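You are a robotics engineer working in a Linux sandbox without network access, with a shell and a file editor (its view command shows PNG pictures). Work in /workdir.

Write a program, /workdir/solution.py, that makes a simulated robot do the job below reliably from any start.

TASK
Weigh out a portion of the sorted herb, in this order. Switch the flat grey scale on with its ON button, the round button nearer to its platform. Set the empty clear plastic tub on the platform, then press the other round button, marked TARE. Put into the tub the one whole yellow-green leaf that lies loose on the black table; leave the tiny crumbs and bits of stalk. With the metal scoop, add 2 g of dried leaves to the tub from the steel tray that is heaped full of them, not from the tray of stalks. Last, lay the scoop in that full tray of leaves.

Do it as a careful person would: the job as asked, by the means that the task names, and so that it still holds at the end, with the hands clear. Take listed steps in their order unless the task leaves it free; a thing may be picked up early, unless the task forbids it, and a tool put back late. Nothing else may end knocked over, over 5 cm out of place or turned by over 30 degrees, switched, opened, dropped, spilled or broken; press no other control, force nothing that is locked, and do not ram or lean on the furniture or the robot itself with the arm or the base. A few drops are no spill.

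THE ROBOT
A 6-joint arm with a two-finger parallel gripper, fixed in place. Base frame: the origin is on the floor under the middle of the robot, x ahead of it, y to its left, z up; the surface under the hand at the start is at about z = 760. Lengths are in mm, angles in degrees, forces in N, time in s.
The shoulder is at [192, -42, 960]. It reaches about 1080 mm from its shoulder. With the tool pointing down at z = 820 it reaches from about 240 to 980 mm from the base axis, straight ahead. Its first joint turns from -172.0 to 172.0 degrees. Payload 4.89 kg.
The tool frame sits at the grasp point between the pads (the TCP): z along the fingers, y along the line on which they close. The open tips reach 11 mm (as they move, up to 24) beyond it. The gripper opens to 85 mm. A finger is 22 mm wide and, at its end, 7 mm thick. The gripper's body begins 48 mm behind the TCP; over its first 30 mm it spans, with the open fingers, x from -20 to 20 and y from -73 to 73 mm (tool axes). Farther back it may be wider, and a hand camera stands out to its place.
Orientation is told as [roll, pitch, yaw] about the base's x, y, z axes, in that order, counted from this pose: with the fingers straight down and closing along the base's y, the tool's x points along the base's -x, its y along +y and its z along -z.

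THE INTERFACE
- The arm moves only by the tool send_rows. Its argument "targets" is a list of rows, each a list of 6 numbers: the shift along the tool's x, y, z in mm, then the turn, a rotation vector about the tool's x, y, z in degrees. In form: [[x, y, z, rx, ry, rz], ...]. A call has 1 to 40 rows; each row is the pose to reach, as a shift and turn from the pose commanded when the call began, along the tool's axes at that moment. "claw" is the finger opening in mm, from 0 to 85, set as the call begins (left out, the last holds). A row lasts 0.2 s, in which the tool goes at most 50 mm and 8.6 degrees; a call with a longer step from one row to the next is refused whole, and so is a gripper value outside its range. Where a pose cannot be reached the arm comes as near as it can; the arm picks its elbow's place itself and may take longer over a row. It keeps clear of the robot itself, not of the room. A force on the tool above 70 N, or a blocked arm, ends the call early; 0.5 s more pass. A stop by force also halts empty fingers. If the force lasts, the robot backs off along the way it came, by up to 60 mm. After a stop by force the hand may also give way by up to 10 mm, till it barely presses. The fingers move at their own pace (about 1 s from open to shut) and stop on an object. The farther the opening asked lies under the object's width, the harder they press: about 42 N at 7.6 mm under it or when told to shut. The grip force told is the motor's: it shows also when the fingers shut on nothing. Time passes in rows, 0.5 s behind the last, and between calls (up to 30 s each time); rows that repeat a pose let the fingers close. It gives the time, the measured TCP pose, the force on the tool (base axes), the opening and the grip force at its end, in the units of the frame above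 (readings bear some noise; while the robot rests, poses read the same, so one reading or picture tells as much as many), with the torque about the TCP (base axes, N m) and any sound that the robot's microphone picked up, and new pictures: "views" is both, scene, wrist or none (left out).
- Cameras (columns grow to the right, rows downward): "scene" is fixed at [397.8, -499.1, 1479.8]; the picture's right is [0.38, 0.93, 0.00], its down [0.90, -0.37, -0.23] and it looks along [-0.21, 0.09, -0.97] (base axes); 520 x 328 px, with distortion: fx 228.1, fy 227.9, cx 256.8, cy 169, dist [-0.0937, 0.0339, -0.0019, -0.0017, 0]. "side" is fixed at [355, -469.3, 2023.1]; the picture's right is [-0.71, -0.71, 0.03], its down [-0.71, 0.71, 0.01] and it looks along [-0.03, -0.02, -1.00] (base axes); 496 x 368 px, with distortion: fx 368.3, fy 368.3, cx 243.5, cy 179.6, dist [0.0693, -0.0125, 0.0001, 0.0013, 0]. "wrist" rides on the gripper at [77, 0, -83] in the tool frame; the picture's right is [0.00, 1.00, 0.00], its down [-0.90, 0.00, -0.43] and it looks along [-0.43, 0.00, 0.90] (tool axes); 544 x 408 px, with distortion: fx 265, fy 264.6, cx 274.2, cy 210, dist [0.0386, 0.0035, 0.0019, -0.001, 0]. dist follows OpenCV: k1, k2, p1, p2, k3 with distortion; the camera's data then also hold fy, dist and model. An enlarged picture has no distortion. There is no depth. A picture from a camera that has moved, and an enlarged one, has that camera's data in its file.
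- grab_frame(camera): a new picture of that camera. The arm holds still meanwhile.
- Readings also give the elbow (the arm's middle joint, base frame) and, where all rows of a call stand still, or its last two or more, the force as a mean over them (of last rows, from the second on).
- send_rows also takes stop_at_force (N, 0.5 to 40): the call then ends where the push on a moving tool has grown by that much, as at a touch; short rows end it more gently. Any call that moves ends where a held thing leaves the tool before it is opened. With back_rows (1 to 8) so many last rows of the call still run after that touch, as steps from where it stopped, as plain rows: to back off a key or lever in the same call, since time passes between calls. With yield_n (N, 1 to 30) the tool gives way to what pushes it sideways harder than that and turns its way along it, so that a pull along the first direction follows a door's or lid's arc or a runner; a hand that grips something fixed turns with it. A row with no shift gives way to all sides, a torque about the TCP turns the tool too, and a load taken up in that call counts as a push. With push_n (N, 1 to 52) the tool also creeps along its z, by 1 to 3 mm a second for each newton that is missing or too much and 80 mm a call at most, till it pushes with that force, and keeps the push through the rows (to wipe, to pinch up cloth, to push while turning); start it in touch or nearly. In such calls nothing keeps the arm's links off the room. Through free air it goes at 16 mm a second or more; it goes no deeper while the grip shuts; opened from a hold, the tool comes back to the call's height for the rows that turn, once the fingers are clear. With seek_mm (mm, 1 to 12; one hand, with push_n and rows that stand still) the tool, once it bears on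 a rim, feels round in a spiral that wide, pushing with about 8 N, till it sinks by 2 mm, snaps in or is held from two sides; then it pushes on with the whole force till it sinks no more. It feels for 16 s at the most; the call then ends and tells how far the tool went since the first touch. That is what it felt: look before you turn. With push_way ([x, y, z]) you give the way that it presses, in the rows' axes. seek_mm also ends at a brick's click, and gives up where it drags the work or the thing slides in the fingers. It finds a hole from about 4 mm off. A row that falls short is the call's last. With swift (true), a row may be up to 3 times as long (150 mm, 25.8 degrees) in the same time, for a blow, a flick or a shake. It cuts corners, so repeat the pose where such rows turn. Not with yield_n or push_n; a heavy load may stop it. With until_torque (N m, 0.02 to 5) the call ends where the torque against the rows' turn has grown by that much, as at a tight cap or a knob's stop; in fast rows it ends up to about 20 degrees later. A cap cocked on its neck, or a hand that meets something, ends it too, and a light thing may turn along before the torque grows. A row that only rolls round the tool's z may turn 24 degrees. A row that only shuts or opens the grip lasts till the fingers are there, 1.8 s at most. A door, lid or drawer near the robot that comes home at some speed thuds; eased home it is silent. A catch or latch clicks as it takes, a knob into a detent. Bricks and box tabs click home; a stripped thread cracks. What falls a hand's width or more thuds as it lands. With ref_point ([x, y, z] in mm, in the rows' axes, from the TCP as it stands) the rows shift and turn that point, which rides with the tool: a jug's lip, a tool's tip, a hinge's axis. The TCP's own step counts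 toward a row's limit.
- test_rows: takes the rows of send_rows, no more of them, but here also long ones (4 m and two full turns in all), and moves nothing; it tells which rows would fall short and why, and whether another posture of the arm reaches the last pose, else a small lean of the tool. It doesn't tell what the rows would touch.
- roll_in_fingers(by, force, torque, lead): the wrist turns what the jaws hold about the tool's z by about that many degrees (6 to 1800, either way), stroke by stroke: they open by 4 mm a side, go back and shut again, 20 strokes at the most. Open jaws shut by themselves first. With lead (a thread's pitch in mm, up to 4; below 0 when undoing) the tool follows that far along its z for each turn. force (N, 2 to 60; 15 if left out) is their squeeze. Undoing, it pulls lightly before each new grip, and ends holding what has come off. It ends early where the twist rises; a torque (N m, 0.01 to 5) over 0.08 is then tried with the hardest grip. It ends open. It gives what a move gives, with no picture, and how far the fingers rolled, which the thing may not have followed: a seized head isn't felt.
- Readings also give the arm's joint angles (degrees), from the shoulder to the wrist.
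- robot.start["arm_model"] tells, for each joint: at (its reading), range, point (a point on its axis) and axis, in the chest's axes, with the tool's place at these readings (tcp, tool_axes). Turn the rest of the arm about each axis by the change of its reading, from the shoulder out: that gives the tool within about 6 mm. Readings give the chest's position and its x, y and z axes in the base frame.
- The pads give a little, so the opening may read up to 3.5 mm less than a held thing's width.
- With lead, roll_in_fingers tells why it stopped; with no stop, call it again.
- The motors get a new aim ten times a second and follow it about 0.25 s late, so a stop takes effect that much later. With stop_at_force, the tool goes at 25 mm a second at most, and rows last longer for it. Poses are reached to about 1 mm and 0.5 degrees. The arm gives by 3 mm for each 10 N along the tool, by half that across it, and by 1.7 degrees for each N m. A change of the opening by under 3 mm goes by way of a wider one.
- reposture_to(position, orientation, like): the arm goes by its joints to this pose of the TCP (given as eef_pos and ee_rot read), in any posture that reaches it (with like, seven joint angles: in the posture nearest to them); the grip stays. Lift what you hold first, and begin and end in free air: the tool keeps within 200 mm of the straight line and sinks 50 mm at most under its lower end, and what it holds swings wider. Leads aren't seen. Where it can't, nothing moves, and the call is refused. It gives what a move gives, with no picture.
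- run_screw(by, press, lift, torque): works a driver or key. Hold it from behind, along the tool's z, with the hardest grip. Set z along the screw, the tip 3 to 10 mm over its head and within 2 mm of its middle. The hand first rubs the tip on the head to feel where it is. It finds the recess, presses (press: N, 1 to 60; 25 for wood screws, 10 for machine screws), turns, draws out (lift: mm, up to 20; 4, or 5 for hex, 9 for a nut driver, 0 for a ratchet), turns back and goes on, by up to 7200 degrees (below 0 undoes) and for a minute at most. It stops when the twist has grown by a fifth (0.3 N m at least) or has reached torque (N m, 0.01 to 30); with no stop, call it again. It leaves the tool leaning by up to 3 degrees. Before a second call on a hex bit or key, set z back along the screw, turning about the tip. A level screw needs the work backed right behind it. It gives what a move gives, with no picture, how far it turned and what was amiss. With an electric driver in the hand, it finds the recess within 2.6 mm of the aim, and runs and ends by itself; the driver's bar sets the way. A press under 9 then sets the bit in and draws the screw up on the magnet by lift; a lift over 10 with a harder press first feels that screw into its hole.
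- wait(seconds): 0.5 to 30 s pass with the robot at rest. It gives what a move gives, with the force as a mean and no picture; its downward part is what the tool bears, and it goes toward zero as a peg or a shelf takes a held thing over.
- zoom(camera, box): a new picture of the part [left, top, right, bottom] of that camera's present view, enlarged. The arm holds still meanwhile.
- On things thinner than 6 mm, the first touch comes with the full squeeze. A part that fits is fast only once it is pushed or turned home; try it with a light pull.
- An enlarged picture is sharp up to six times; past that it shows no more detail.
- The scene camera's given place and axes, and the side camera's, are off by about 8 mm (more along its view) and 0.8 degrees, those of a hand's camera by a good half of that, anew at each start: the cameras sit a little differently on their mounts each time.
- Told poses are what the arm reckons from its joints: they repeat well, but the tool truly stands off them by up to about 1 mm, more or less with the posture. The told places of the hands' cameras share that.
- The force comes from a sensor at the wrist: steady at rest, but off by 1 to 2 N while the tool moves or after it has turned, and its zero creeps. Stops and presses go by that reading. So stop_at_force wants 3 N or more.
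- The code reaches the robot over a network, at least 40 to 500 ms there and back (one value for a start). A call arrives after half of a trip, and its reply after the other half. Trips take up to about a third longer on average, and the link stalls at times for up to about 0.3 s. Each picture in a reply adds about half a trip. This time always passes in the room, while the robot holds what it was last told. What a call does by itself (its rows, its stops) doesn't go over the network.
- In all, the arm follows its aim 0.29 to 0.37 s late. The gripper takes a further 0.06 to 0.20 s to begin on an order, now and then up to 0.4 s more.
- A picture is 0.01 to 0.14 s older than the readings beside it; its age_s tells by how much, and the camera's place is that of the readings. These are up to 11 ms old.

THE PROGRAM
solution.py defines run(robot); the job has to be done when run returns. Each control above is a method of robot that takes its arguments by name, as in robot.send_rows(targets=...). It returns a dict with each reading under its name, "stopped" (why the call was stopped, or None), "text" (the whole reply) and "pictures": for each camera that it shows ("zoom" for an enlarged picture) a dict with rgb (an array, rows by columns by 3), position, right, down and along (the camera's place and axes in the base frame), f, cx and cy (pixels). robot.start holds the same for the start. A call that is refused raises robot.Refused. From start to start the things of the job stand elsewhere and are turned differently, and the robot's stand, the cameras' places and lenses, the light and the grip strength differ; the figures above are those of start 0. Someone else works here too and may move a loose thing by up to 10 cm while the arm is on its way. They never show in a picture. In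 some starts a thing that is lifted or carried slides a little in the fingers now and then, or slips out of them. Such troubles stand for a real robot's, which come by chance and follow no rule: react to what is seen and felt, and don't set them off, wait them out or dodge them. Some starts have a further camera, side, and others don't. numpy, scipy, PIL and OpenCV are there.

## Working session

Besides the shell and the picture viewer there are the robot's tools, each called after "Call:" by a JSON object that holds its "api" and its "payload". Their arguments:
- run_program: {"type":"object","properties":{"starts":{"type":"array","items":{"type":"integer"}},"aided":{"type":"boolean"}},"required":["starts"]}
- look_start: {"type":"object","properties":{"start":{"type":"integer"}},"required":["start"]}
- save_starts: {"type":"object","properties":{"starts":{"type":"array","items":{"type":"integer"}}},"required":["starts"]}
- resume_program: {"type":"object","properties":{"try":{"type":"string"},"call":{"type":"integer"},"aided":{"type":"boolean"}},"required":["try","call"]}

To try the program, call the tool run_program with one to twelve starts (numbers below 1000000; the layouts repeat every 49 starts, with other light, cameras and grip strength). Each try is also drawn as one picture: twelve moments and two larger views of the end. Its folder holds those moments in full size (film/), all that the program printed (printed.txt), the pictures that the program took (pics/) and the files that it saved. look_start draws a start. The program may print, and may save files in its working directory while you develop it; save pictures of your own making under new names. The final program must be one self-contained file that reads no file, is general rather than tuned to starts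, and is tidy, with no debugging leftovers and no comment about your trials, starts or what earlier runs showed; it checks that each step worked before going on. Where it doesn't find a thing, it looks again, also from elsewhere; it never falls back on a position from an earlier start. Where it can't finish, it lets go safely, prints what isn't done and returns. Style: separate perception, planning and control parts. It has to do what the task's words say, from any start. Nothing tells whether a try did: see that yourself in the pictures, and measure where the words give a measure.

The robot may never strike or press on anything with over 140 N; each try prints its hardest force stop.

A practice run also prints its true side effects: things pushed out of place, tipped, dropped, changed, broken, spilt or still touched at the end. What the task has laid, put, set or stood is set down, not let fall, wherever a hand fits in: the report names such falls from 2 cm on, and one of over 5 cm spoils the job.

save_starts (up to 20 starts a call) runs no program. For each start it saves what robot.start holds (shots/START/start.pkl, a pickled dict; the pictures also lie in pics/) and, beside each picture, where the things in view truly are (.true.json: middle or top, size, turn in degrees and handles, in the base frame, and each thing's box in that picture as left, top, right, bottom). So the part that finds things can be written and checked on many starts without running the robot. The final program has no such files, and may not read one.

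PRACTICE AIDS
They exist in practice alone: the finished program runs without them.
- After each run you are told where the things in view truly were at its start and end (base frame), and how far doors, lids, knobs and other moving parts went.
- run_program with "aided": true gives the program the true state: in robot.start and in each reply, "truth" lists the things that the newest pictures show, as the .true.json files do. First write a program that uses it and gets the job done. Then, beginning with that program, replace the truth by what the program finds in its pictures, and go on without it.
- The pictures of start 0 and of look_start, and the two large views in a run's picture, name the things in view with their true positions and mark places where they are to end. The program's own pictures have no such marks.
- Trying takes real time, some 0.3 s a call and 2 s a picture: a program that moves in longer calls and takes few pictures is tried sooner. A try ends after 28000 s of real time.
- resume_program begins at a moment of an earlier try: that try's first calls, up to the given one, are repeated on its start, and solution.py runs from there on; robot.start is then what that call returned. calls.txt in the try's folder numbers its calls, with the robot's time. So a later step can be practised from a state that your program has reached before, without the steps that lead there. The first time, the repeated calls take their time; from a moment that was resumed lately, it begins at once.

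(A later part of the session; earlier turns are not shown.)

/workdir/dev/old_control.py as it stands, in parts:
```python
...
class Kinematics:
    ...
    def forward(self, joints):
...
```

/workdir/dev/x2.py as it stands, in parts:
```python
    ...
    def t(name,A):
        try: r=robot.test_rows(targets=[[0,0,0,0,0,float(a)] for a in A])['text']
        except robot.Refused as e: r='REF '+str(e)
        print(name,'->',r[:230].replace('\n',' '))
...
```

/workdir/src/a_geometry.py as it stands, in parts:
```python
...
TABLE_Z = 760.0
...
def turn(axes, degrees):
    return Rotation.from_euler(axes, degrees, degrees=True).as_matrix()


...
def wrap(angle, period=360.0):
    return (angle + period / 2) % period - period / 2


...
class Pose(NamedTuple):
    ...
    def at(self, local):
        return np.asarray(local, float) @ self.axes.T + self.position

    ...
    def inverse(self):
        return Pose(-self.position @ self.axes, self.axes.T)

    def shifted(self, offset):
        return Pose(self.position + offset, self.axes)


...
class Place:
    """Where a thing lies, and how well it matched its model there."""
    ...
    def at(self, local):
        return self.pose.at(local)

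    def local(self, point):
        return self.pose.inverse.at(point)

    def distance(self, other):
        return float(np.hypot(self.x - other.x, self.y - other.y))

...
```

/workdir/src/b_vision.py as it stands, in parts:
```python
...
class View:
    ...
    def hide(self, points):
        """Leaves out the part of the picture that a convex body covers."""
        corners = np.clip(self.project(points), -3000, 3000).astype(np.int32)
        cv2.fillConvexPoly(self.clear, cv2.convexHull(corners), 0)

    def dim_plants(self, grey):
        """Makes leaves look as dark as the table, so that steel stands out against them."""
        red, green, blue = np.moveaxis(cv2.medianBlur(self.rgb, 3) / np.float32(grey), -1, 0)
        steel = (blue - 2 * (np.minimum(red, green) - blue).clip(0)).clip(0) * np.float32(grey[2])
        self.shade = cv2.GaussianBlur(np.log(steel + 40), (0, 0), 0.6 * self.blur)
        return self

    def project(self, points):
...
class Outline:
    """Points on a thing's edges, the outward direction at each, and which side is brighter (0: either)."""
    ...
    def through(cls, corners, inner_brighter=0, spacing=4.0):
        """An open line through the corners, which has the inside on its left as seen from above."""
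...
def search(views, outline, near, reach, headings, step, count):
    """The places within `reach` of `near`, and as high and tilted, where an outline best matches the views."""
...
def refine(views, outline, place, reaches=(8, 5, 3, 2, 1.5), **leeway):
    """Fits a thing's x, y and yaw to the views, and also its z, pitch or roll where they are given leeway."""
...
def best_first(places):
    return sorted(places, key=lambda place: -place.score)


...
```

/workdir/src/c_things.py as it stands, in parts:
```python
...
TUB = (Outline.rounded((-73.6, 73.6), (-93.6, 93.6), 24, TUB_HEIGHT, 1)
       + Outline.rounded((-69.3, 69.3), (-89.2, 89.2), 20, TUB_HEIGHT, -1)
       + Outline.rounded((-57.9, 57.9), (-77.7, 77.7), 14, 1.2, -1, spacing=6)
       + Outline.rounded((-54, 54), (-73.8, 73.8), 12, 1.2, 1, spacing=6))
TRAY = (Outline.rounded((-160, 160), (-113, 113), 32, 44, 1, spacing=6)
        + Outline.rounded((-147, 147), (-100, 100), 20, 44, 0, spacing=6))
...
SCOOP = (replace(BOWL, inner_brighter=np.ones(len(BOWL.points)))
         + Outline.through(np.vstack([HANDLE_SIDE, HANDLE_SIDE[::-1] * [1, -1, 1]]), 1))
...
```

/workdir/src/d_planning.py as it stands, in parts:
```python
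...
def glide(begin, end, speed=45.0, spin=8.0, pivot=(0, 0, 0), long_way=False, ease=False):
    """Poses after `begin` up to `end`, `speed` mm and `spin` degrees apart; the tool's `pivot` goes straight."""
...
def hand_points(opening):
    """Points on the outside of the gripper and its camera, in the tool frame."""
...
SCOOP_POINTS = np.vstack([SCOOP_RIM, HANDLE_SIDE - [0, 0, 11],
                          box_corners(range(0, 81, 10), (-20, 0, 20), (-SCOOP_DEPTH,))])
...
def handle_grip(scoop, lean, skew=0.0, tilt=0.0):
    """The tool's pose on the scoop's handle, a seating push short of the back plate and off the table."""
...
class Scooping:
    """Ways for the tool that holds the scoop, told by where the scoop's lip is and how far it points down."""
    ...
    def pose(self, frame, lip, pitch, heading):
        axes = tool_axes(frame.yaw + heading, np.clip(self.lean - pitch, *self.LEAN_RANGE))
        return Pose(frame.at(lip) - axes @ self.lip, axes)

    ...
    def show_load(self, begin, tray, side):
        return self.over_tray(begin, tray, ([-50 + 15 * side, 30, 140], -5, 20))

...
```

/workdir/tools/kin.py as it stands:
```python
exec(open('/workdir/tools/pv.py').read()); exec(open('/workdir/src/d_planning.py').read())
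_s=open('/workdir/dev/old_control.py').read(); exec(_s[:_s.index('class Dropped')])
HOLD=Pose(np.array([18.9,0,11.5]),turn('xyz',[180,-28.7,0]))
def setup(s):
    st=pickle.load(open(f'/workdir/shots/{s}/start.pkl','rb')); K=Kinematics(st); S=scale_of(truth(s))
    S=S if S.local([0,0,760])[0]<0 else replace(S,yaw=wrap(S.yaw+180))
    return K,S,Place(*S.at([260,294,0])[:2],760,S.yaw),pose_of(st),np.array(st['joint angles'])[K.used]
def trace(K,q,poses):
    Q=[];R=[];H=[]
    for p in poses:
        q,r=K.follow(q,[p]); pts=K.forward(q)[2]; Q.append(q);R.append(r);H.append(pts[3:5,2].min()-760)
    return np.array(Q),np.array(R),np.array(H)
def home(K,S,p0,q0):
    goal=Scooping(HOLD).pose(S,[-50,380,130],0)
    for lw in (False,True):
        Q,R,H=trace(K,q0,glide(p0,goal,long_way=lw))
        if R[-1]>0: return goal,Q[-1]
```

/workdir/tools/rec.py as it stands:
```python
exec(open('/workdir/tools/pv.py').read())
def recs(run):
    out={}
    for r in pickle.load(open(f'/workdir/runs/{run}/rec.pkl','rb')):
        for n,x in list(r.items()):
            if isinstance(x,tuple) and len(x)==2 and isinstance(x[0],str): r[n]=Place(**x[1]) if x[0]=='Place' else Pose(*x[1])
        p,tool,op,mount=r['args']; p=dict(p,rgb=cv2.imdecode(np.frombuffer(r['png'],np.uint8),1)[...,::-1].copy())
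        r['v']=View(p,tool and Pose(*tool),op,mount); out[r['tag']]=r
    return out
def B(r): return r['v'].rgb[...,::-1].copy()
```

```bash
cd /workdir && cat > tools/t_fall.py <<'E'
exec(open('/workdir/tools/rec.py').read())
CASES={'021_start22':((774,-18,804),-109),'022_start0':((582,-586,799),-146),'022_start3':((587,-547,808),-157),'022_start7':((854,-15,804),-115),'022_start19':((794,-14,805),-106),'022_start35':((854,-73,806),-111),'022_start1':((788,-61,805),-124),'022_start17':((561,-647,802),-159),'022_start12':((746,-23,805),-120)}
def case(run):
    R=recs(run); F=[r for t,r in R.items() if t.startswith('fallen')]
    F=[r for r in F if r['tag'].startswith('fallen_')] or F
    return F[:3]
if __name__=='__main__':
    rows=[]
    for run,(m,yaw) in list(CASES.items())[:6]:
        F=case(run); row=[]
        for r in F:
            v=r['v']; v.dim_plants(r['grey']); c=v.project(np.array(m,float)).astype(int)
            a=cv2.getRectSubPix(B(r),(130,130),tuple(map(float,c))); s=cv2.getRectSubPix(v.shade,(130,130),tuple(map(float,c)))
            s=cv2.cvtColor(np.clip((s-np.log(40))*150,0,255).astype(np.uint8),cv2.COLOR_GRAY2BGR); row+=[a,s]
        rows.append(np.hstack(row))
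    cv2.imwrite('/workdir/view/a.png',cv2.resize(np.vstack(rows),None,fx=1.6,fy=1.6))
E
python3 tools/t_fall.py
```

```text
(no output)
```

View /workdir/view/a.png

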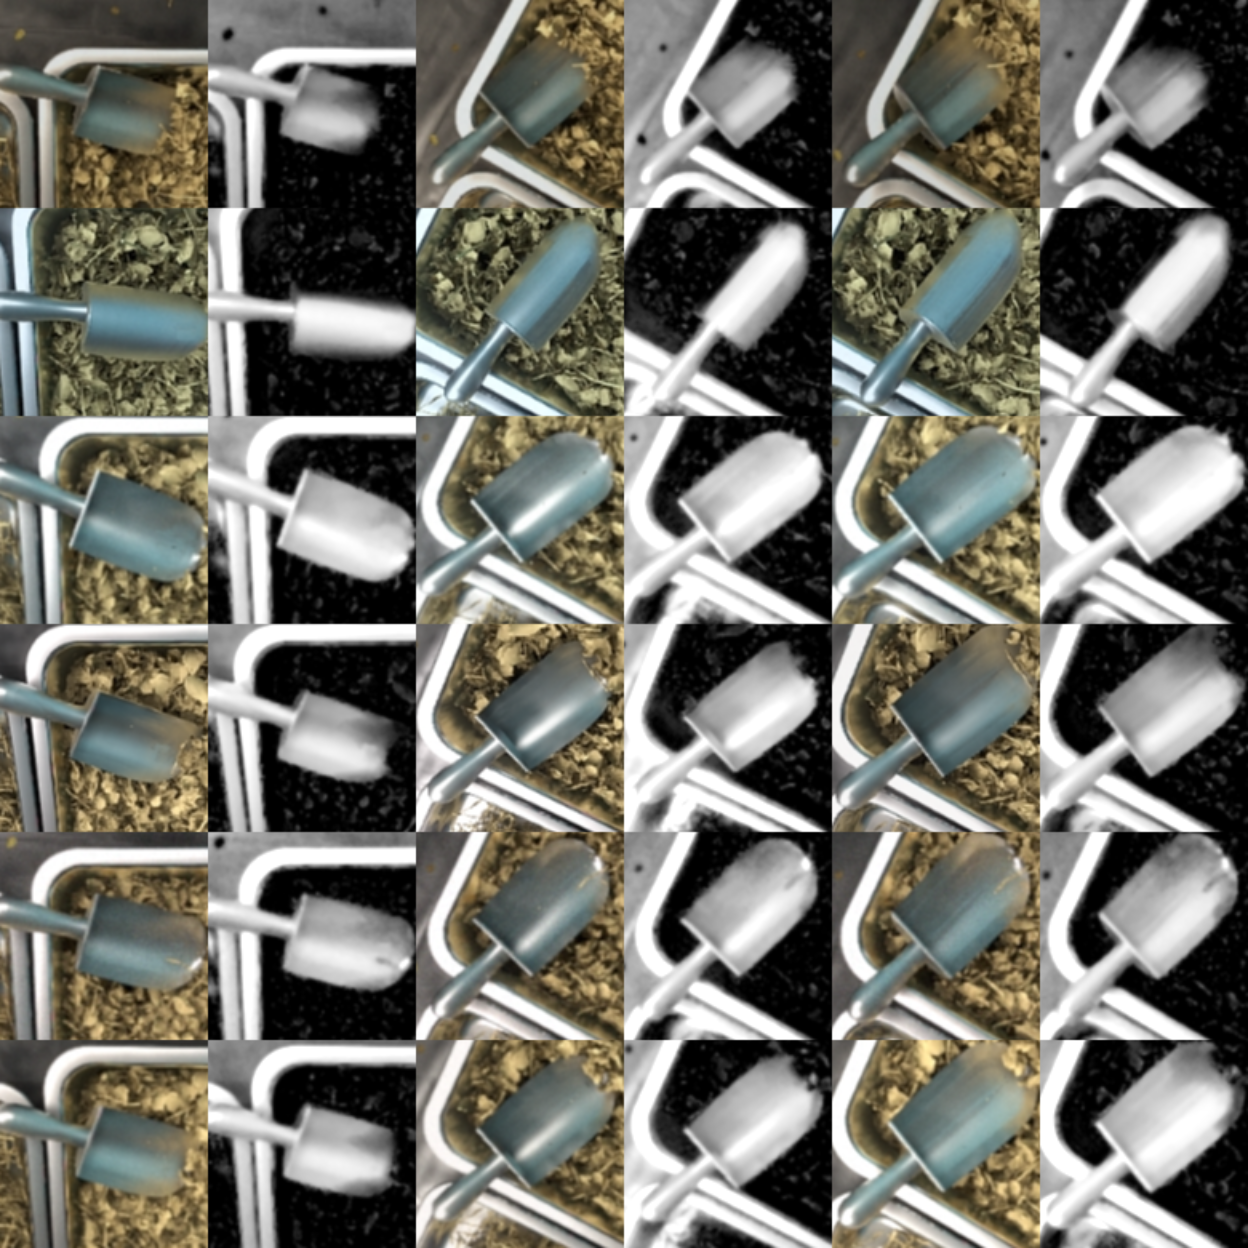

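```bash
cd /workdir && cat > /tmp/f.py <<'E'
__name__='x'; exec(open('/workdir/tools/t_fall.py').read())
import time
for run,(m,yaw) in CASES.items():
    F=case(run); views=[r['v'].dim_plants(r['grey']) for r in F]; near=F[0]['near']; t=time.time()
    rough = [place for height in (25, 45, 70) for place in search(views[:1], SCOOP, Place(near.x, near.y, TABLE_Z + height), 170, range(0, 360, 6), 3, 3)]
    C=best_first(refine(views, SCOOP, replace(place, roll=roll), (12, 8, 5, 3, 2, 1.5), z=12, pitch=12, roll=15) for place in rough for roll in (0, 180))
    print(run,f'{time.time()-t:.1f}s',' | '.join(f'{(c.at([17.5,0,-12])-m).round().tolist()} y{wrap(c.yaw-yaw-180):.0f} p{c.pitch:.0f} r{c.roll:.0f} s{c.score:.2f}' for c in C[:1]+[c for c in C if abs(wrap(c.roll-C[0].roll))>90][:1]+[c for c in C if c.distance(C[0])>25][:1]))
E
python3 /tmp/f.py; python3 - <<'E'
import cv2
im=cv2.imread('/workdir/runs/022_start0/film.png'); print(im.shape)
E
ls runs/022_start0/film | tail -4
```

```text
021_start22 0.8s [15.0, -34.0, -15.0] y27 p-4 r-17 s0.30 | [12.0, -37.0, 5.0] y28 p-4 r171 s0.26 | [15.0, -137.0, -7.0] y-161 p5 r2 s0.27
022_start0 0.7s [-1.0, -1.0, -5.0] y1 p10 r161 s0.38 | [5.0, -2.0, -18.0] y-3 p3 r32 s0.37 | [-145.0, -88.0, -25.0] y180 p-3 r10 s0.27
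022_start3 0.7s [-2.0, 2.0, -3.0] y-0 p5 r-6 s0.58 | [-2.0, 3.0, 20.0] y-0 p-0 r179 s0.45 | [57.0, 28.0, 9.0] y178 p-16 r187 s0.38
022_start7 0.7s [-1.0, 0.0, -2.0] y1 p10 r7 s0.54 | [-2.0, 1.0, 12.0] y2 p4 r168 s0.38 | [24.0, 48.0, 8.0] y179 p-13 r174 s0.35
022_start19 0.7s [-1.0, 1.0, -2.0] y1 p9 r4 s0.61 | [-2.0, -3.0, 11.0] y-2 p-12 r184 s0.45 | [15.0, 58.0, 12.0] y-178 p-9 r177 s0.34
022_start35 0.7s [0.0, -1.0, -3.0] y2 p9 r-8 s0.52 | [-3.0, 1.0, 19.0] y4 p0 r172 s0.46 | [-15.0, -130.0, -10.0] y-159 p-1 r1 s0.27
022_start1 0.7s [-3.0, 2.0, -2.0] y-1 p5 r11 s0.57 | [-1.0, 2.0, 19.0] y-1 p5 r178 s0.41 | [31.0, 53.0, 13.0] y-176 p-9 r180 s0.29
022_start17 0.7s [-2.0, 0.0, -3.0] y-1 p12 r-0 s0.53 | [-2.0, 0.0, 16.0] y2 p-0 r176 s0.37 | [47.0, 19.0, 12.0] y-179 p-8 r180 s0.34
022_start12 0.7s [-4.0, -1.0, -3.0] y0 p11 r-0 s0.47 | [-2.0, 2.0, 19.0] y1 p9 r178 s0.41 | [8.0, -30.0, 13.0] y27 p-3 r194 s0.25
(1000, 1280, 3)
08_152s.png
09_183s.png
10_205s.png
11_235s.png
```

```bash
cd /workdir && sed -n '/^class Kinematics/,/^class Dropped/p' dev/old_control.py | head -70; cat > tools/t_kin4.py <<'E'
exec(open('/workdir/tools/kin.py').read())
def hold(lean):
    sco=Place(0,0,760+27.5); p=handle_grip(sco,40).shifted([10,0,0]); h=p.inverse@sco.pose
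    R=turn('y',-(lean-40)); return Pose(R@h.position,R@h.axes)
def stands():
  for s,y0 in ((0,-45),(1,0)):
    K,S0,Y,p0,q0=setup(s)
    for bx in (-581,-681):
      for by in (200,300):
        o=-turn('z',y0)@[bx,by,0]; S=Place(o[0],o[1],760,y0); Y=Place(*S.at([260,294,0])[:2],760,y0)
        yield K,S,Y,p0,q0
def jar_gap(K,q,S,pose):
    pts=K.forward(q)[2]; L=np.vstack([np.linspace(a,b,6) for a,b in zip(pts[2:],list(pts[3:])+[pose.at([0,0,-150])])])
    def gap(P): P=S.local(P); return np.maximum(np.hypot(P[:,0]-206,P[:,1]-542)-73,P[:,2]-252).min()
    return min(gap(L)-55,gap(pose.at(hand_points(20))))
if __name__=='__main__':
  for lean in (40,58):
    sc=Scooping(hold(lean))
    for hd in (95,110,130,150,170,190,60,30):
      res=[]
      for K,S,Y,p0,q0 in stands():
        g=sc.pose(S,[-50,380,60],0,90); q=trace(K,q0,glide(p0,g))[0][-1]
        P=sc.show_load(g,Y,1); q=trace(K,q,P)[0][-1]; g=P[-1]
        P=sc.through(g,Y,hd,([-60,10,90],45,20),([-50,0,62],115,20)); Q,R,H=trace(K,q,P)
        res.append((R.min(),H.min(),min(jar_gap(K,a,S,b) for a,b in zip(Q,P)),np.abs(np.diff(Q,axis=0)).max(),min(p.at(hand_points(20))[:,2].min()-760 for p in P)))
      res=np.array(res); print(lean,hd,'room %.0f forearm %.0f jar %.0f'%tuple(res.min(0)[:3]),'dq %.0f hand %.0f'%(res[:,3].max(),res[:,4].min()))
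E
python3 tools/t_kin4.py
```

```text
class Kinematics:
    """The arm's joints, from the model that the robot tells at the start."""

    def __init__(self, start):
        model = start["arm_model"]
        self.used = [k for k, axis in enumerate(model["axis"]) if np.linalg.norm(axis) > 0.5]
        chest, axes = np.array(start["chest position"]), np.array(start["chest axes"])
        self.points = np.array(model["point"])[self.used] @ axes + chest
        self.axes = np.array(model["axis"])[self.used] @ axes
        self.limits = np.array(model["range"])[self.used]
        self.rest = np.array(model["at"])[self.used]
        self.tcp = np.array(model["tcp"]) @ axes + chest
        self.tool = Rotation.from_matrix((np.array(model["tool_axes"]) @ axes).T).as_matrix()

    def forward(self, joints):
        spin, shift, points, axes = np.eye(3), np.zeros(3), [], []
        for point, axis, angle in zip(self.points, self.axes, np.radians(joints - self.rest)):
            points.append(spin @ point + shift)
            axes.append(spin @ axis)
            step = cv2.Rodrigues(axis * angle)[0]
            spin, shift = spin @ step, shift + spin @ (point - step @ point)
        return spin @ self.tcp + shift, spin @ self.tool, np.array(points), np.array(axes)

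    def follow(self, joints, poses):
        """Joint angles at the end of a path, and its least room to a joint limit (negative: out of reach)."""
        room = np.inf
        for position, axes in poses:
            for _ in range(12):
                tcp, tool, pivots, spins = self.forward(joints)
                error = np.r_[position - tcp, 300 * cv2.Rodrigues(axes @ tool.T)[0].ravel()]
                if np.linalg.norm(error) < 0.5:
                    break
                jacobian = np.vstack([np.cross(spins, tcp - pivots).T, 300 * spins.T])
                step = np.linalg.solve(jacobian.T @ jacobian + 25 * np.eye(len(joints)), jacobian.T @ error)
                joints = joints + np.clip(np.degrees(step), -15, 15)
            else:
                room = min(room, -np.linalg.norm(error))
            room = min(room, np.min(joints - self.limits[:, 0]), np.min(self.limits[:, 1] - joints))
        return joints, room


class Dropped(Exception):
40 95 room 8 forearm 261 jar -85 dq 13 hand 98
40 110 room 8 forearm 190 jar -43 dq 8 hand 98
40 130 room -133 forearm 159 jar 27 dq 17 hand 98
40 150 room -262 forearm 153 jar 69 dq 30 hand 98
40 170 room -266 forearm 151 jar 96 dq 30 hand 98
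40 190 room -165 forearm 152 jar 88 dq 34 hand 98
40 60 room -197 forearm 342 jar -30 dq 30 hand 98
40 30 room -388 forearm 325 jar -9 dq 34 hand 98
58 95 room 23 forearm 303 jar -61 dq 6 hand 121
58 110 room -69 forearm 264 jar -41 dq 28 hand 121
58 130 room -219 forearm 232 jar 26 dq 27 hand 121
58 150 room -245 forearm 219 jar 69 dq 34 hand 121
58 170 room -244 forearm 216 jar 96 dq 31 hand 121
58 190 room -271 forearm 218 jar 70 dq 40 hand 121
58 60 room -289 forearm 318 jar -39 dq 35 hand 121
58 30 room -241 forearm 231 jar 11 dq 30 hand 121
```

```bash
cd /workdir && cat > /tmp/k.py <<'E'
__name__='x'; exec(open('/workdir/tools/t_kin4.py').read())
print(next(stands())[0].limits.tolist())
for lean in (40,58):
    sc=Scooping(hold(lean))
    for hd,x,y,z,pt in ((95,-95,-15,58,85),(95,-95,-20,20,85),(95,-95,-20,20,95),(105,-105,-20,20,95),(105,-105,-60,62,115),(105,-105,-60,62,105),(110,-110,-60,62,105),(115,-110,-60,62,105),(120,-110,-50,62,105),(100,-110,-65,62,100)):
      res=[]
      for K,S,Y,p0,q0 in stands():
        g=sc.pose(S,[-50,380,60],0,90); q=trace(K,q0,glide(p0,g))[0][-1]
        P=sc.show_load(g,Y,1); q=trace(K,q,P)[0][-1]; g=P[-1]
        P=sc.through(g,Y,hd,([x,y+10,90],45,20),([x,y,z],pt,20)); Q,R,H=trace(K,q,P)
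        res.append((R.min(),H.min(),min(jar_gap(K,a,S,b) for a,b in zip(Q,P)),np.abs(np.diff(Q,axis=0)).max(),min(p.at(hand_points(20))[:,2].min()-760 for p in P)))
      res=np.array(res); print(lean,hd,x,y,z,pt,'room %.0f forearm %.0f jar %.0f'%tuple(res.min(0)[:3]),'dq %.0f hand %.0f'%(res[:,3].max(),res[:,4].min()), res[:,0].round())
E
python3 /tmp/k.py
```

```text
[[-170.0, 170.0], [-95.0, 112.0], [2.0, 164.0], [-66.0, 273.0], [-170.0, 170.0], [-175.0, 175.0]]
40 95 -95 -15 58 85 room 35 forearm 344 jar 24 dq 6 hand 129 [35. 35. 35. 35. 35. 35. 35. 35.]
40 95 -95 -20 20 85 room 35 forearm 307 jar 6 dq 5 hand 123 [35. 35. 35. 35. 35. 35. 35. 35.]
40 95 -95 -20 20 95 room 25 forearm 275 jar -31 dq 5 hand 101 [25. 25. 25. 25. 26. 25. 26. 25.]
40 105 -105 -20 20 95 room 25 forearm 252 jar -1 dq 5 hand 101 [25. 27. 25. 27. 25. 26. 25. 26.]
40 105 -105 -60 62 115 room 8 forearm 194 jar 7 dq 7 hand 98 [ 8. 11.  8. 11.  8.  9.  8. 10.]
40 105 -105 -60 62 105 room 15 forearm 237 jar 11 dq 6 hand 117 [15. 18. 16. 18. 15. 17. 15. 17.]
40 110 -110 -60 62 105 room 16 forearm 224 jar 36 dq 7 hand 117 [17. 21. 17. 21. 16. 19. 16. 19.]
40 115 -110 -60 62 105 room 17 forearm 215 jar 58 dq 9 hand 117 [19. 25. 20. 24. 17. 22. 18. 22.]
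40 120 -110 -50 62 105 room 19 forearm 209 jar 74 dq 10 hand 117 [21. 28. 22. 20. 19. 25. 20. 25.]
40 100 -110 -65 62 100 room 20 forearm 275 jar 11 dq 6 hand 128 [20. 21. 20. 21. 20. 21. 20. 21.]
58 95 -95 -15 58 85 room 36 forearm 356 jar 45 dq 6 hand 156 [53. 54. 45. 36. 53. 53. 52. 47.]
58 95 -95 -20 20 85 room 36 forearm 353 jar 50 dq 5 hand 121 [53. 54. 44. 36. 53. 53. 52. 46.]
58 95 -95 -20 20 95 room 36 forearm 328 jar 11 dq 5 hand 119 [43. 43. 43. 36. 43. 43. 43. 43.]
58 105 -105 -20 20 95 room 27 forearm 315 jar 18 dq 6 hand 119 [44. 45. 38. 27. 43. 44. 43. 40.]
58 105 -105 -60 62 115 room 22 forearm 267 jar 8 dq 8 hand 121 [23. 25. 23. 22. 23. 24. 23. 24.]
58 105 -105 -60 62 105 room 22 forearm 314 jar 25 dq 8 hand 152 [34. 36. 34. 22. 33. 35. 33. 35.]
58 110 -110 -60 62 105 room 15 forearm 306 jar 41 dq 9 hand 152 [35. 38. 32. 15. 34. 36. 34. 33.]
58 115 -110 -60 62 105 room -2 forearm 299 jar 60 dq 12 hand 152 [36. 40. 25. -2. 35. 38. 35. 27.]
58 120 -110 -50 62 105 room -15 forearm 293 jar 75 dq 24 hand 152 [ 38.  42.  19. -15.  36.  40.  32.  22.]
58 100 -110 -65 62 100 room 30 forearm 342 jar 41 dq 6 hand 155 [38. 40. 38. 30. 38. 39. 38. 39.]
```

```bash
cd /workdir && cat > /tmp/k.py <<'E'
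__name__='x'; exec(open('/workdir/tools/t_kin4.py').read())
for lean in (32,40,60):
    sc=Scooping(hold(lean))
    for hd,x,y,z,pt in ((125,-70,-20,62,115),(135,-70,-20,62,115),(150,-60,-10,62,115),(170,-50,0,62,115),(135,-70,-20,62,130),(150,-60,-10,62,130),(135,-70,-20,35,115)):
      res=[]
      for K,S,Y,p0,q0 in stands():
        g=sc.pose(S,[-50,380,60],0,90); q=trace(K,q0,glide(p0,g))[0][-1]
        P=sc.show_load(g,Y,1); q=trace(K,q,P)[0][-1]; g=P[-1]
        P=sc.through(g,Y,80,([x,y,80],sc.lean+10,20)); P+=sc.through(P[-1],Y,hd,([x,y,z],pt,20)); Q,R,H=trace(K,q,P)
        res.append((R.min(),H.min(),min(jar_gap(K,a,S,b) for a,b in zip(Q,P)),np.abs(np.diff(Q,axis=0)).max(),min(p.at(hand_points(20))[:,2].min()-760 for p in P)))
      res=np.array(res); print(lean,hd,x,y,z,pt,'room %.0f forearm %.0f jar %.0f'%tuple(res.min(0)[:3]),'dq %.0f hand %.0f'%(res[:,3].max(),res[:,4].min()), res[:,0].round(),Q[-1].round())
E
python3 /tmp/k.py
```

```text
32 125 -70 -20 62 115 room 16 forearm 169 jar 6 dq 16 hand 106 [19. 26. 20. 27. 16. 23. 17. 24.] [  6.  53.  83. 192. 146.  29.]
32 135 -70 -20 62 115 room 25 forearm 164 jar 25 dq 14 hand 106 [28. 35. 29. 35. 25. 32. 26. 32.] [  4.  51.  90. 205. 135.  19.]
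32 150 -60 -10 62 115 room 35 forearm 161 jar 34 dq 12 hand 106 [38. 43. 38. 41. 35. 41. 36. 41.] [ -1.  48.  97. 215. 117.  10.]
32 170 -50 0 62 115 room 37 forearm 160 jar 42 dq 10 hand 106 [44. 43. 37. 37. 44. 41. 42. 44.] [-10.  46. 103. 221.  90.   0.]
32 135 -70 -20 62 130 room 25 forearm 164 jar 25 dq 14 hand 106 [28. 35. 29. 35. 25. 32. 26. 32.] [  4.  51.  90. 205. 135.  19.]
32 150 -60 -10 62 130 room 35 forearm 161 jar 34 dq 12 hand 106 [38. 43. 38. 41. 35. 41. 36. 41.] [ -1.  48.  97. 215. 117.  10.]
32 135 -70 -20 35 115 room 25 forearm 137 jar 20 dq 14 hand 79 [28. 35. 29. 35. 25. 32. 26. 32.] [  4.  54.  89. 207. 135.  19.]
40 125 -70 -20 62 115 room 15 forearm 162 jar 3 dq 16 hand 98 [18. 25. 19. 26. 15. 22. 16. 23.] [  7.  53.  84. 193. 147.  30.]
40 135 -70 -20 62 115 room 23 forearm 156 jar 20 dq 15 hand 98 [27. 34. 28. 34. 23. 31. 25. 31.] [  5.  51.  91. 206. 136.  20.]
40 150 -60 -10 62 115 room 34 forearm 153 jar 28 dq 12 hand 98 [37. 43. 37. 40. 34. 40. 35. 40.] [ -0.  48.  99. 217. 118.  10.]
40 170 -50 0 62 115 room 35 forearm 151 jar 37 dq 10 hand 98 [42. 40. 35. 36. 41. 38. 40. 43.] [-10.  46. 105. 223.  90.   0.]
40 135 -70 -20 62 130 room 23 forearm 156 jar 20 dq 15 hand 98 [27. 34. 28. 34. 23. 31. 25. 31.] [  5.  51.  91. 206. 136.  20.]
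40 150 -60 -10 62 130 room 34 forearm 153 jar 28 dq 12 hand 98 [37. 43. 37. 40. 34. 40. 35. 40.] [ -0.  48.  99. 217. 118.  10.]
40 135 -70 -20 35 115 room 23 forearm 129 jar 14 dq 15 hand 71 [27. 34. 28. 34. 23. 31. 25. 31.] [  5.  54.  91. 208. 136.  20.]
60 125 -70 -20 62 115 room 29 forearm 245 jar 13 dq 12 hand 125 [31. 37. 32. 37. 29. 34. 30. 35.] [  5.  44.  87. 166. 135.  45.]
60 135 -70 -20 62 115 room 36 forearm 235 jar 29 dq 12 hand 125 [38. 44. 39. 40. 36. 41. 37. 42.] [  3.  41.  94. 179. 127.  32.]
60 150 -60 -10 62 115 room 35 forearm 228 jar 32 dq 11 hand 125 [46. 48. 35. 36. 44. 46. 40. 43.] [ -1.  39. 101. 191. 113.  17.]
60 170 -50 0 62 115 room 31 forearm 225 jar 30 dq 9 hand 125 [45. 44. 31. 32. 44. 41. 36. 40.] [-10.  37. 106. 198.  90.   0.]
60 135 -70 -20 62 130 room 23 forearm 141 jar 8 dq 15 hand 75 [26. 33. 27. 33. 23. 30. 25. 31.] [  7.  51.  95. 205. 137.  23.]
60 150 -60 -10 62 130 room 33 forearm 136 jar 15 dq 13 hand 75 [36. 42. 35. 36. 33. 39. 35. 40.] [  1.  48. 103. 219. 119.  12.]
60 135 -70 -20 35 115 room 36 forearm 208 jar 23 dq 12 hand 98 [38. 44. 39. 40. 36. 41. 37. 42.] [  3.  44.  94. 182. 127.  32.]
```

```bash
cd /workdir && cat > /tmp/f.py <<'E'
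__name__='x'; exec(open('/workdir/tools/t_fall.py').read())
import time
def dim2(v,grey,k=2,c=40):
    red, green, blue = np.moveaxis(cv2.medianBlur(v.rgb, 3) / np.float32(grey), -1, 0)
    steel = (blue - k * (np.minimum(red, green) - blue).clip(0)).clip(0) * np.float32(grey[2])
    v.shade = cv2.GaussianBlur(np.log(steel + c), (0, 0), 0.6 * v.blur); return v
keepm=SCOOP.points[:,0]<72
REAR=Outline(*(a[keepm] for a in vars(SCOOP).values()))
for name,k,M in (('k2',2,SCOOP),('k2 rear',2,REAR),('k1 rear',1,REAR),('k1',1,SCOOP),('k.5 rear',.5,REAR)):
  out=[]
  for run,(m,yaw) in CASES.items():
    F=case(run); views=[dim2(r['v'],r['grey'],k) for r in F]; near=F[0]['near']; t=time.time()
    rough = [place for height in (10,28,45,60,75) for place in search(views, M, Place(near.x, near.y, TABLE_Z + height,pitch=5), 170, range(0, 360, 6), 3, 2)]
    C=best_first(refine(views, M, replace(place, roll=roll), (8, 5, 3, 2, 1.5), z=12, pitch=12, roll=15) for place in rough for roll in (0, 180))
    c=C[0]; f=[x for x in C if abs(wrap(x.roll-c.roll))>90][0]; o=[x for x in C if x.distance(c)>25][0]
    out.append(f'{run[4:]:8s}{(c.at([17.5,0,-12])-m).round().tolist()} y{wrap(c.yaw-yaw-180):.0f} p{c.pitch:.0f} r{c.roll:.0f} s{c.score:.2f}/{f.score:.2f}/{o.score:.2f}')
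  print(name,f'{time.time()-t:.1f}s'); print('\n'.join(' | '.join(out[i:i+3]) for i in range(0,9,3)))
E
python3 /tmp/f.py
```

```text
k2 1.3s
start22 [-12.0, -27.0, 0.0] y-0 p6 r10 s0.32/0.27/0.30 | start0  [1.0, 3.0, 7.0] y-1 p13 r9 s0.39/0.35/0.29 | start3  [-2.0, 2.0, -2.0] y-0 p7 r-6 s0.58/0.46/0.36
start7  [-1.0, 0.0, -2.0] y1 p10 r7 s0.54/0.40/0.35 | start19 [-1.0, 1.0, -2.0] y1 p9 r4 s0.61/0.44/0.33 | start35 [-2.0, 1.0, 0.0] y-1 p12 r-6 s0.52/0.47/0.36
start1  [-3.0, 2.0, -2.0] y-1 p6 r11 s0.57/0.42/0.27 | start17 [-2.0, 1.0, -3.0] y-1 p12 r-0 s0.53/0.38/0.32 | start12 [-4.0, -1.0, -3.0] y0 p11 r-0 s0.47/0.41/0.27
k2 rear 1.0s
start22 [-3.0, -1.0, 1.0] y1 p6 r161 s0.42/0.41/0.38 | start0  [4.0, 3.0, -11.0] y-1 p17 r164 s0.39/0.35/0.35 | start3  [-1.0, 2.0, -2.0] y-0 p5 r-7 s0.57/0.54/0.40
start7  [-1.0, 0.0, -2.0] y0 p11 r6 s0.54/0.50/0.42 | start19 [-1.0, 1.0, -2.0] y1 p9 r4 s0.56/0.54/0.37 | start35 [-2.0, 1.0, -0.0] y-0 p11 r-5 s0.55/0.53/0.43
start1  [-3.0, 2.0, -2.0] y-1 p4 r11 s0.52/0.47/0.30 | start17 [-1.0, -0.0, -4.0] y1 p9 r-0 s0.54/0.50/0.31 | start12 [-2.0, 2.0, 20.0] y1 p8 r178 s0.51/0.49/0.33
k1 rear 0.9s
start22 [122.0, -43.0, 6.0] y109 p-2 r170 s0.39/0.35/0.39 | start0  [24.0, -105.0, 20.0] y99 p-1 r168 s0.41/0.37/0.37 | start3  [-2.0, 1.0, -2.0] y-0 p6 r-8 s0.53/0.50/0.41
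start7  [-2.0, 1.0, -2.0] y-1 p10 r4 s0.49/0.44/0.44 | start19 [-1.0, 2.0, -3.0] y1 p7 r4 s0.50/0.48/0.40 | start35 [0.0, -1.0, -4.0] y3 p7 r-9 s0.51/0.50/0.39
start1  [-3.0, 2.0, -2.0] y-2 p5 r9 s0.49/0.45/0.35 | start17 [-1.0, -1.0, -5.0] y1 p8 r-3 s0.50/0.48/0.36 | start12 [-2.0, 2.0, 20.0] y1 p9 r179 s0.49/0.48/0.37
k1 1.3s
start22 [119.0, -44.0, 6.0] y-71 p1 r193 s0.36/0.31/0.29 | start0  [5.0, -5.0, -19.0] y-2 p-2 r194 s0.32/0.31/0.27 | start3  [-2.0, 1.0, -3.0] y-0 p6 r-6 s0.55/0.43/0.36
start7  [-1.0, 0.0, -2.0] y1 p10 r5 s0.52/0.37/0.35 | start19 [-1.0, 1.0, -3.0] y1 p9 r5 s0.54/0.42/0.32 | start35 [-2.0, 1.0, 0.0] y-1 p11 r-7 s0.49/0.43/0.31
start1  [-3.0, 2.0, -3.0] y-1 p5 r10 s0.53/0.39/0.30 | start17 [-1.0, -0.0, -4.0] y0 p10 r-1 s0.45/0.40/0.31 | start12 [-3.0, -1.0, -4.0] y2 p10 r-1 s0.50/0.41/0.24
k.5 rear 0.9s
start22 [121.0, -42.0, 4.0] y-67 p-4 r186 s0.38/0.35/0.37 | start0  [24.0, -105.0, 20.0] y99 p-2 r168 s0.41/0.37/0.37 | start3  [-2.0, 1.0, -2.0] y-0 p7 r-8 s0.51/0.47/0.27
start7  [-2.0, 1.0, -3.0] y-2 p9 r4 s0.46/0.42/0.42 | start19 [-1.0, 1.0, -2.0] y1 p10 r5 s0.47/0.46/0.39 | start35 [-2.0, 0.0, 0.0] y-1 p13 r-7 s0.47/0.45/0.38
start1  [-3.0, 2.0, -2.0] y-1 p6 r9 s0.45/0.43/0.35 | start17 [-1.0, -1.0, -5.0] y1 p8 r-3 s0.47/0.43/0.32 | start12 [-2.0, 2.0, 20.0] y1 p9 r178 s0.46/0.46/0.38
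```

```bash
cd /workdir && cat > /tmp/f.py <<'E'
exec(open('/workdir/tools/rec.py').read()); exec(open('/workdir/src/d_planning.py').read())
ims=[]
for s in (0,3,7,19,26,35,1,17,22):
    R=recs(f'021_start{s}'); a=[];b=[];c=[];d=[]
    for t,r in R.items():
        v=r['v']
        if t.startswith('load') and len(a)<6:
            v.hide((v.tool@r['hold']).at(SCOOP_POINTS)); Y=r['tray']
            f=refine([v],TRAY,Y,(5,3,2,1.5),x=4,y=4,yaw=2); a.append(f'{f.score:.2f}/{f.distance(Y):.0f}')
            b.append(max(refine([v],TRAY,replace(Y,x=Y.x+dx,y=Y.y+dy),(5,3,2,1.5),x=4,y=4,yaw=2).score for dx,dy in ((30,0),(0,30),(-30,0),(0,-30),(20,20),(-20,-20),(20,-20),(-20,20))))
            if len(a)==1 and s in (0,19): ims.append(B(r))
        if t.startswith('hover'):
            f=refine([v],TUB,r['tub'],(4,3,2,1.5),x=3,y=3,yaw=2); c.append(round(f.score,2)); Y=r['tub']
            d.append(max(refine([v],TUB,replace(Y,x=Y.x+dx,y=Y.y+dy),(4,3,2,1.5),x=3,y=3,yaw=2).score for dx,dy in ((30,0),(0,30),(-30,0),(0,-30),(20,20),(-20,-20),(20,-20),(-20,20))))
            if len(c)==1 and s in (0,19): ims.append(B(r))
    print(s,a,np.round(max(b),2),'tub',c,np.round(d,2))
cv2.imwrite('/workdir/view/a.png',np.vstack([np.hstack(ims[:2]),np.hstack(ims[2:])]))
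E
python3 /tmp/f.py
```

```text
0 ['0.76/3', '0.72/3', '0.75/3', '0.75/3', '0.73/3', '0.71/3'] 0.59 tub [0.57, 0.59] [0.3 0.3]
3 ['0.69/3', '0.71/2', '0.69/2', '0.73/2', '0.72/2', '0.71/2'] 0.52 tub [0.59, 0.62] [0.3 0.3]
7 ['0.76/3', '0.76/3', '0.78/3', '0.76/3', '0.75/3', '0.75/3'] 0.57 tub [0.58, 0.61] [0.3 0.3]
19 ['0.55/1', '0.60/2', '0.63/1', '0.68/2', '0.60/1', '0.69/2'] 0.5 tub [0.5, 0.56] [0.3 0.4]
26 ['0.55/3', '0.56/3', '0.54/3', '0.56/2', '0.53/3', '0.54/3'] 0.41 tub [0.54, 0.59] [0.3 0.3]
35 ['0.52/1', '0.62/3', '0.60/3', '0.62/3'] 0.44 tub [0.59, 0.52] [0.3 0.3]
1 ['0.66/2', '0.63/2'] 0.49 tub [0.59] [0.3]
17 ['0.61/1', '0.57/1', '0.60/1', '0.60/1', '0.59/0', '0.60/0'] 0.45 tub [0.55] [0.3]
22 ['0.57/2', '0.56/2', '0.57/3', '0.57/3', '0.55/2', '0.51/2'] 0.44 tub [0.63] [0.3]
```

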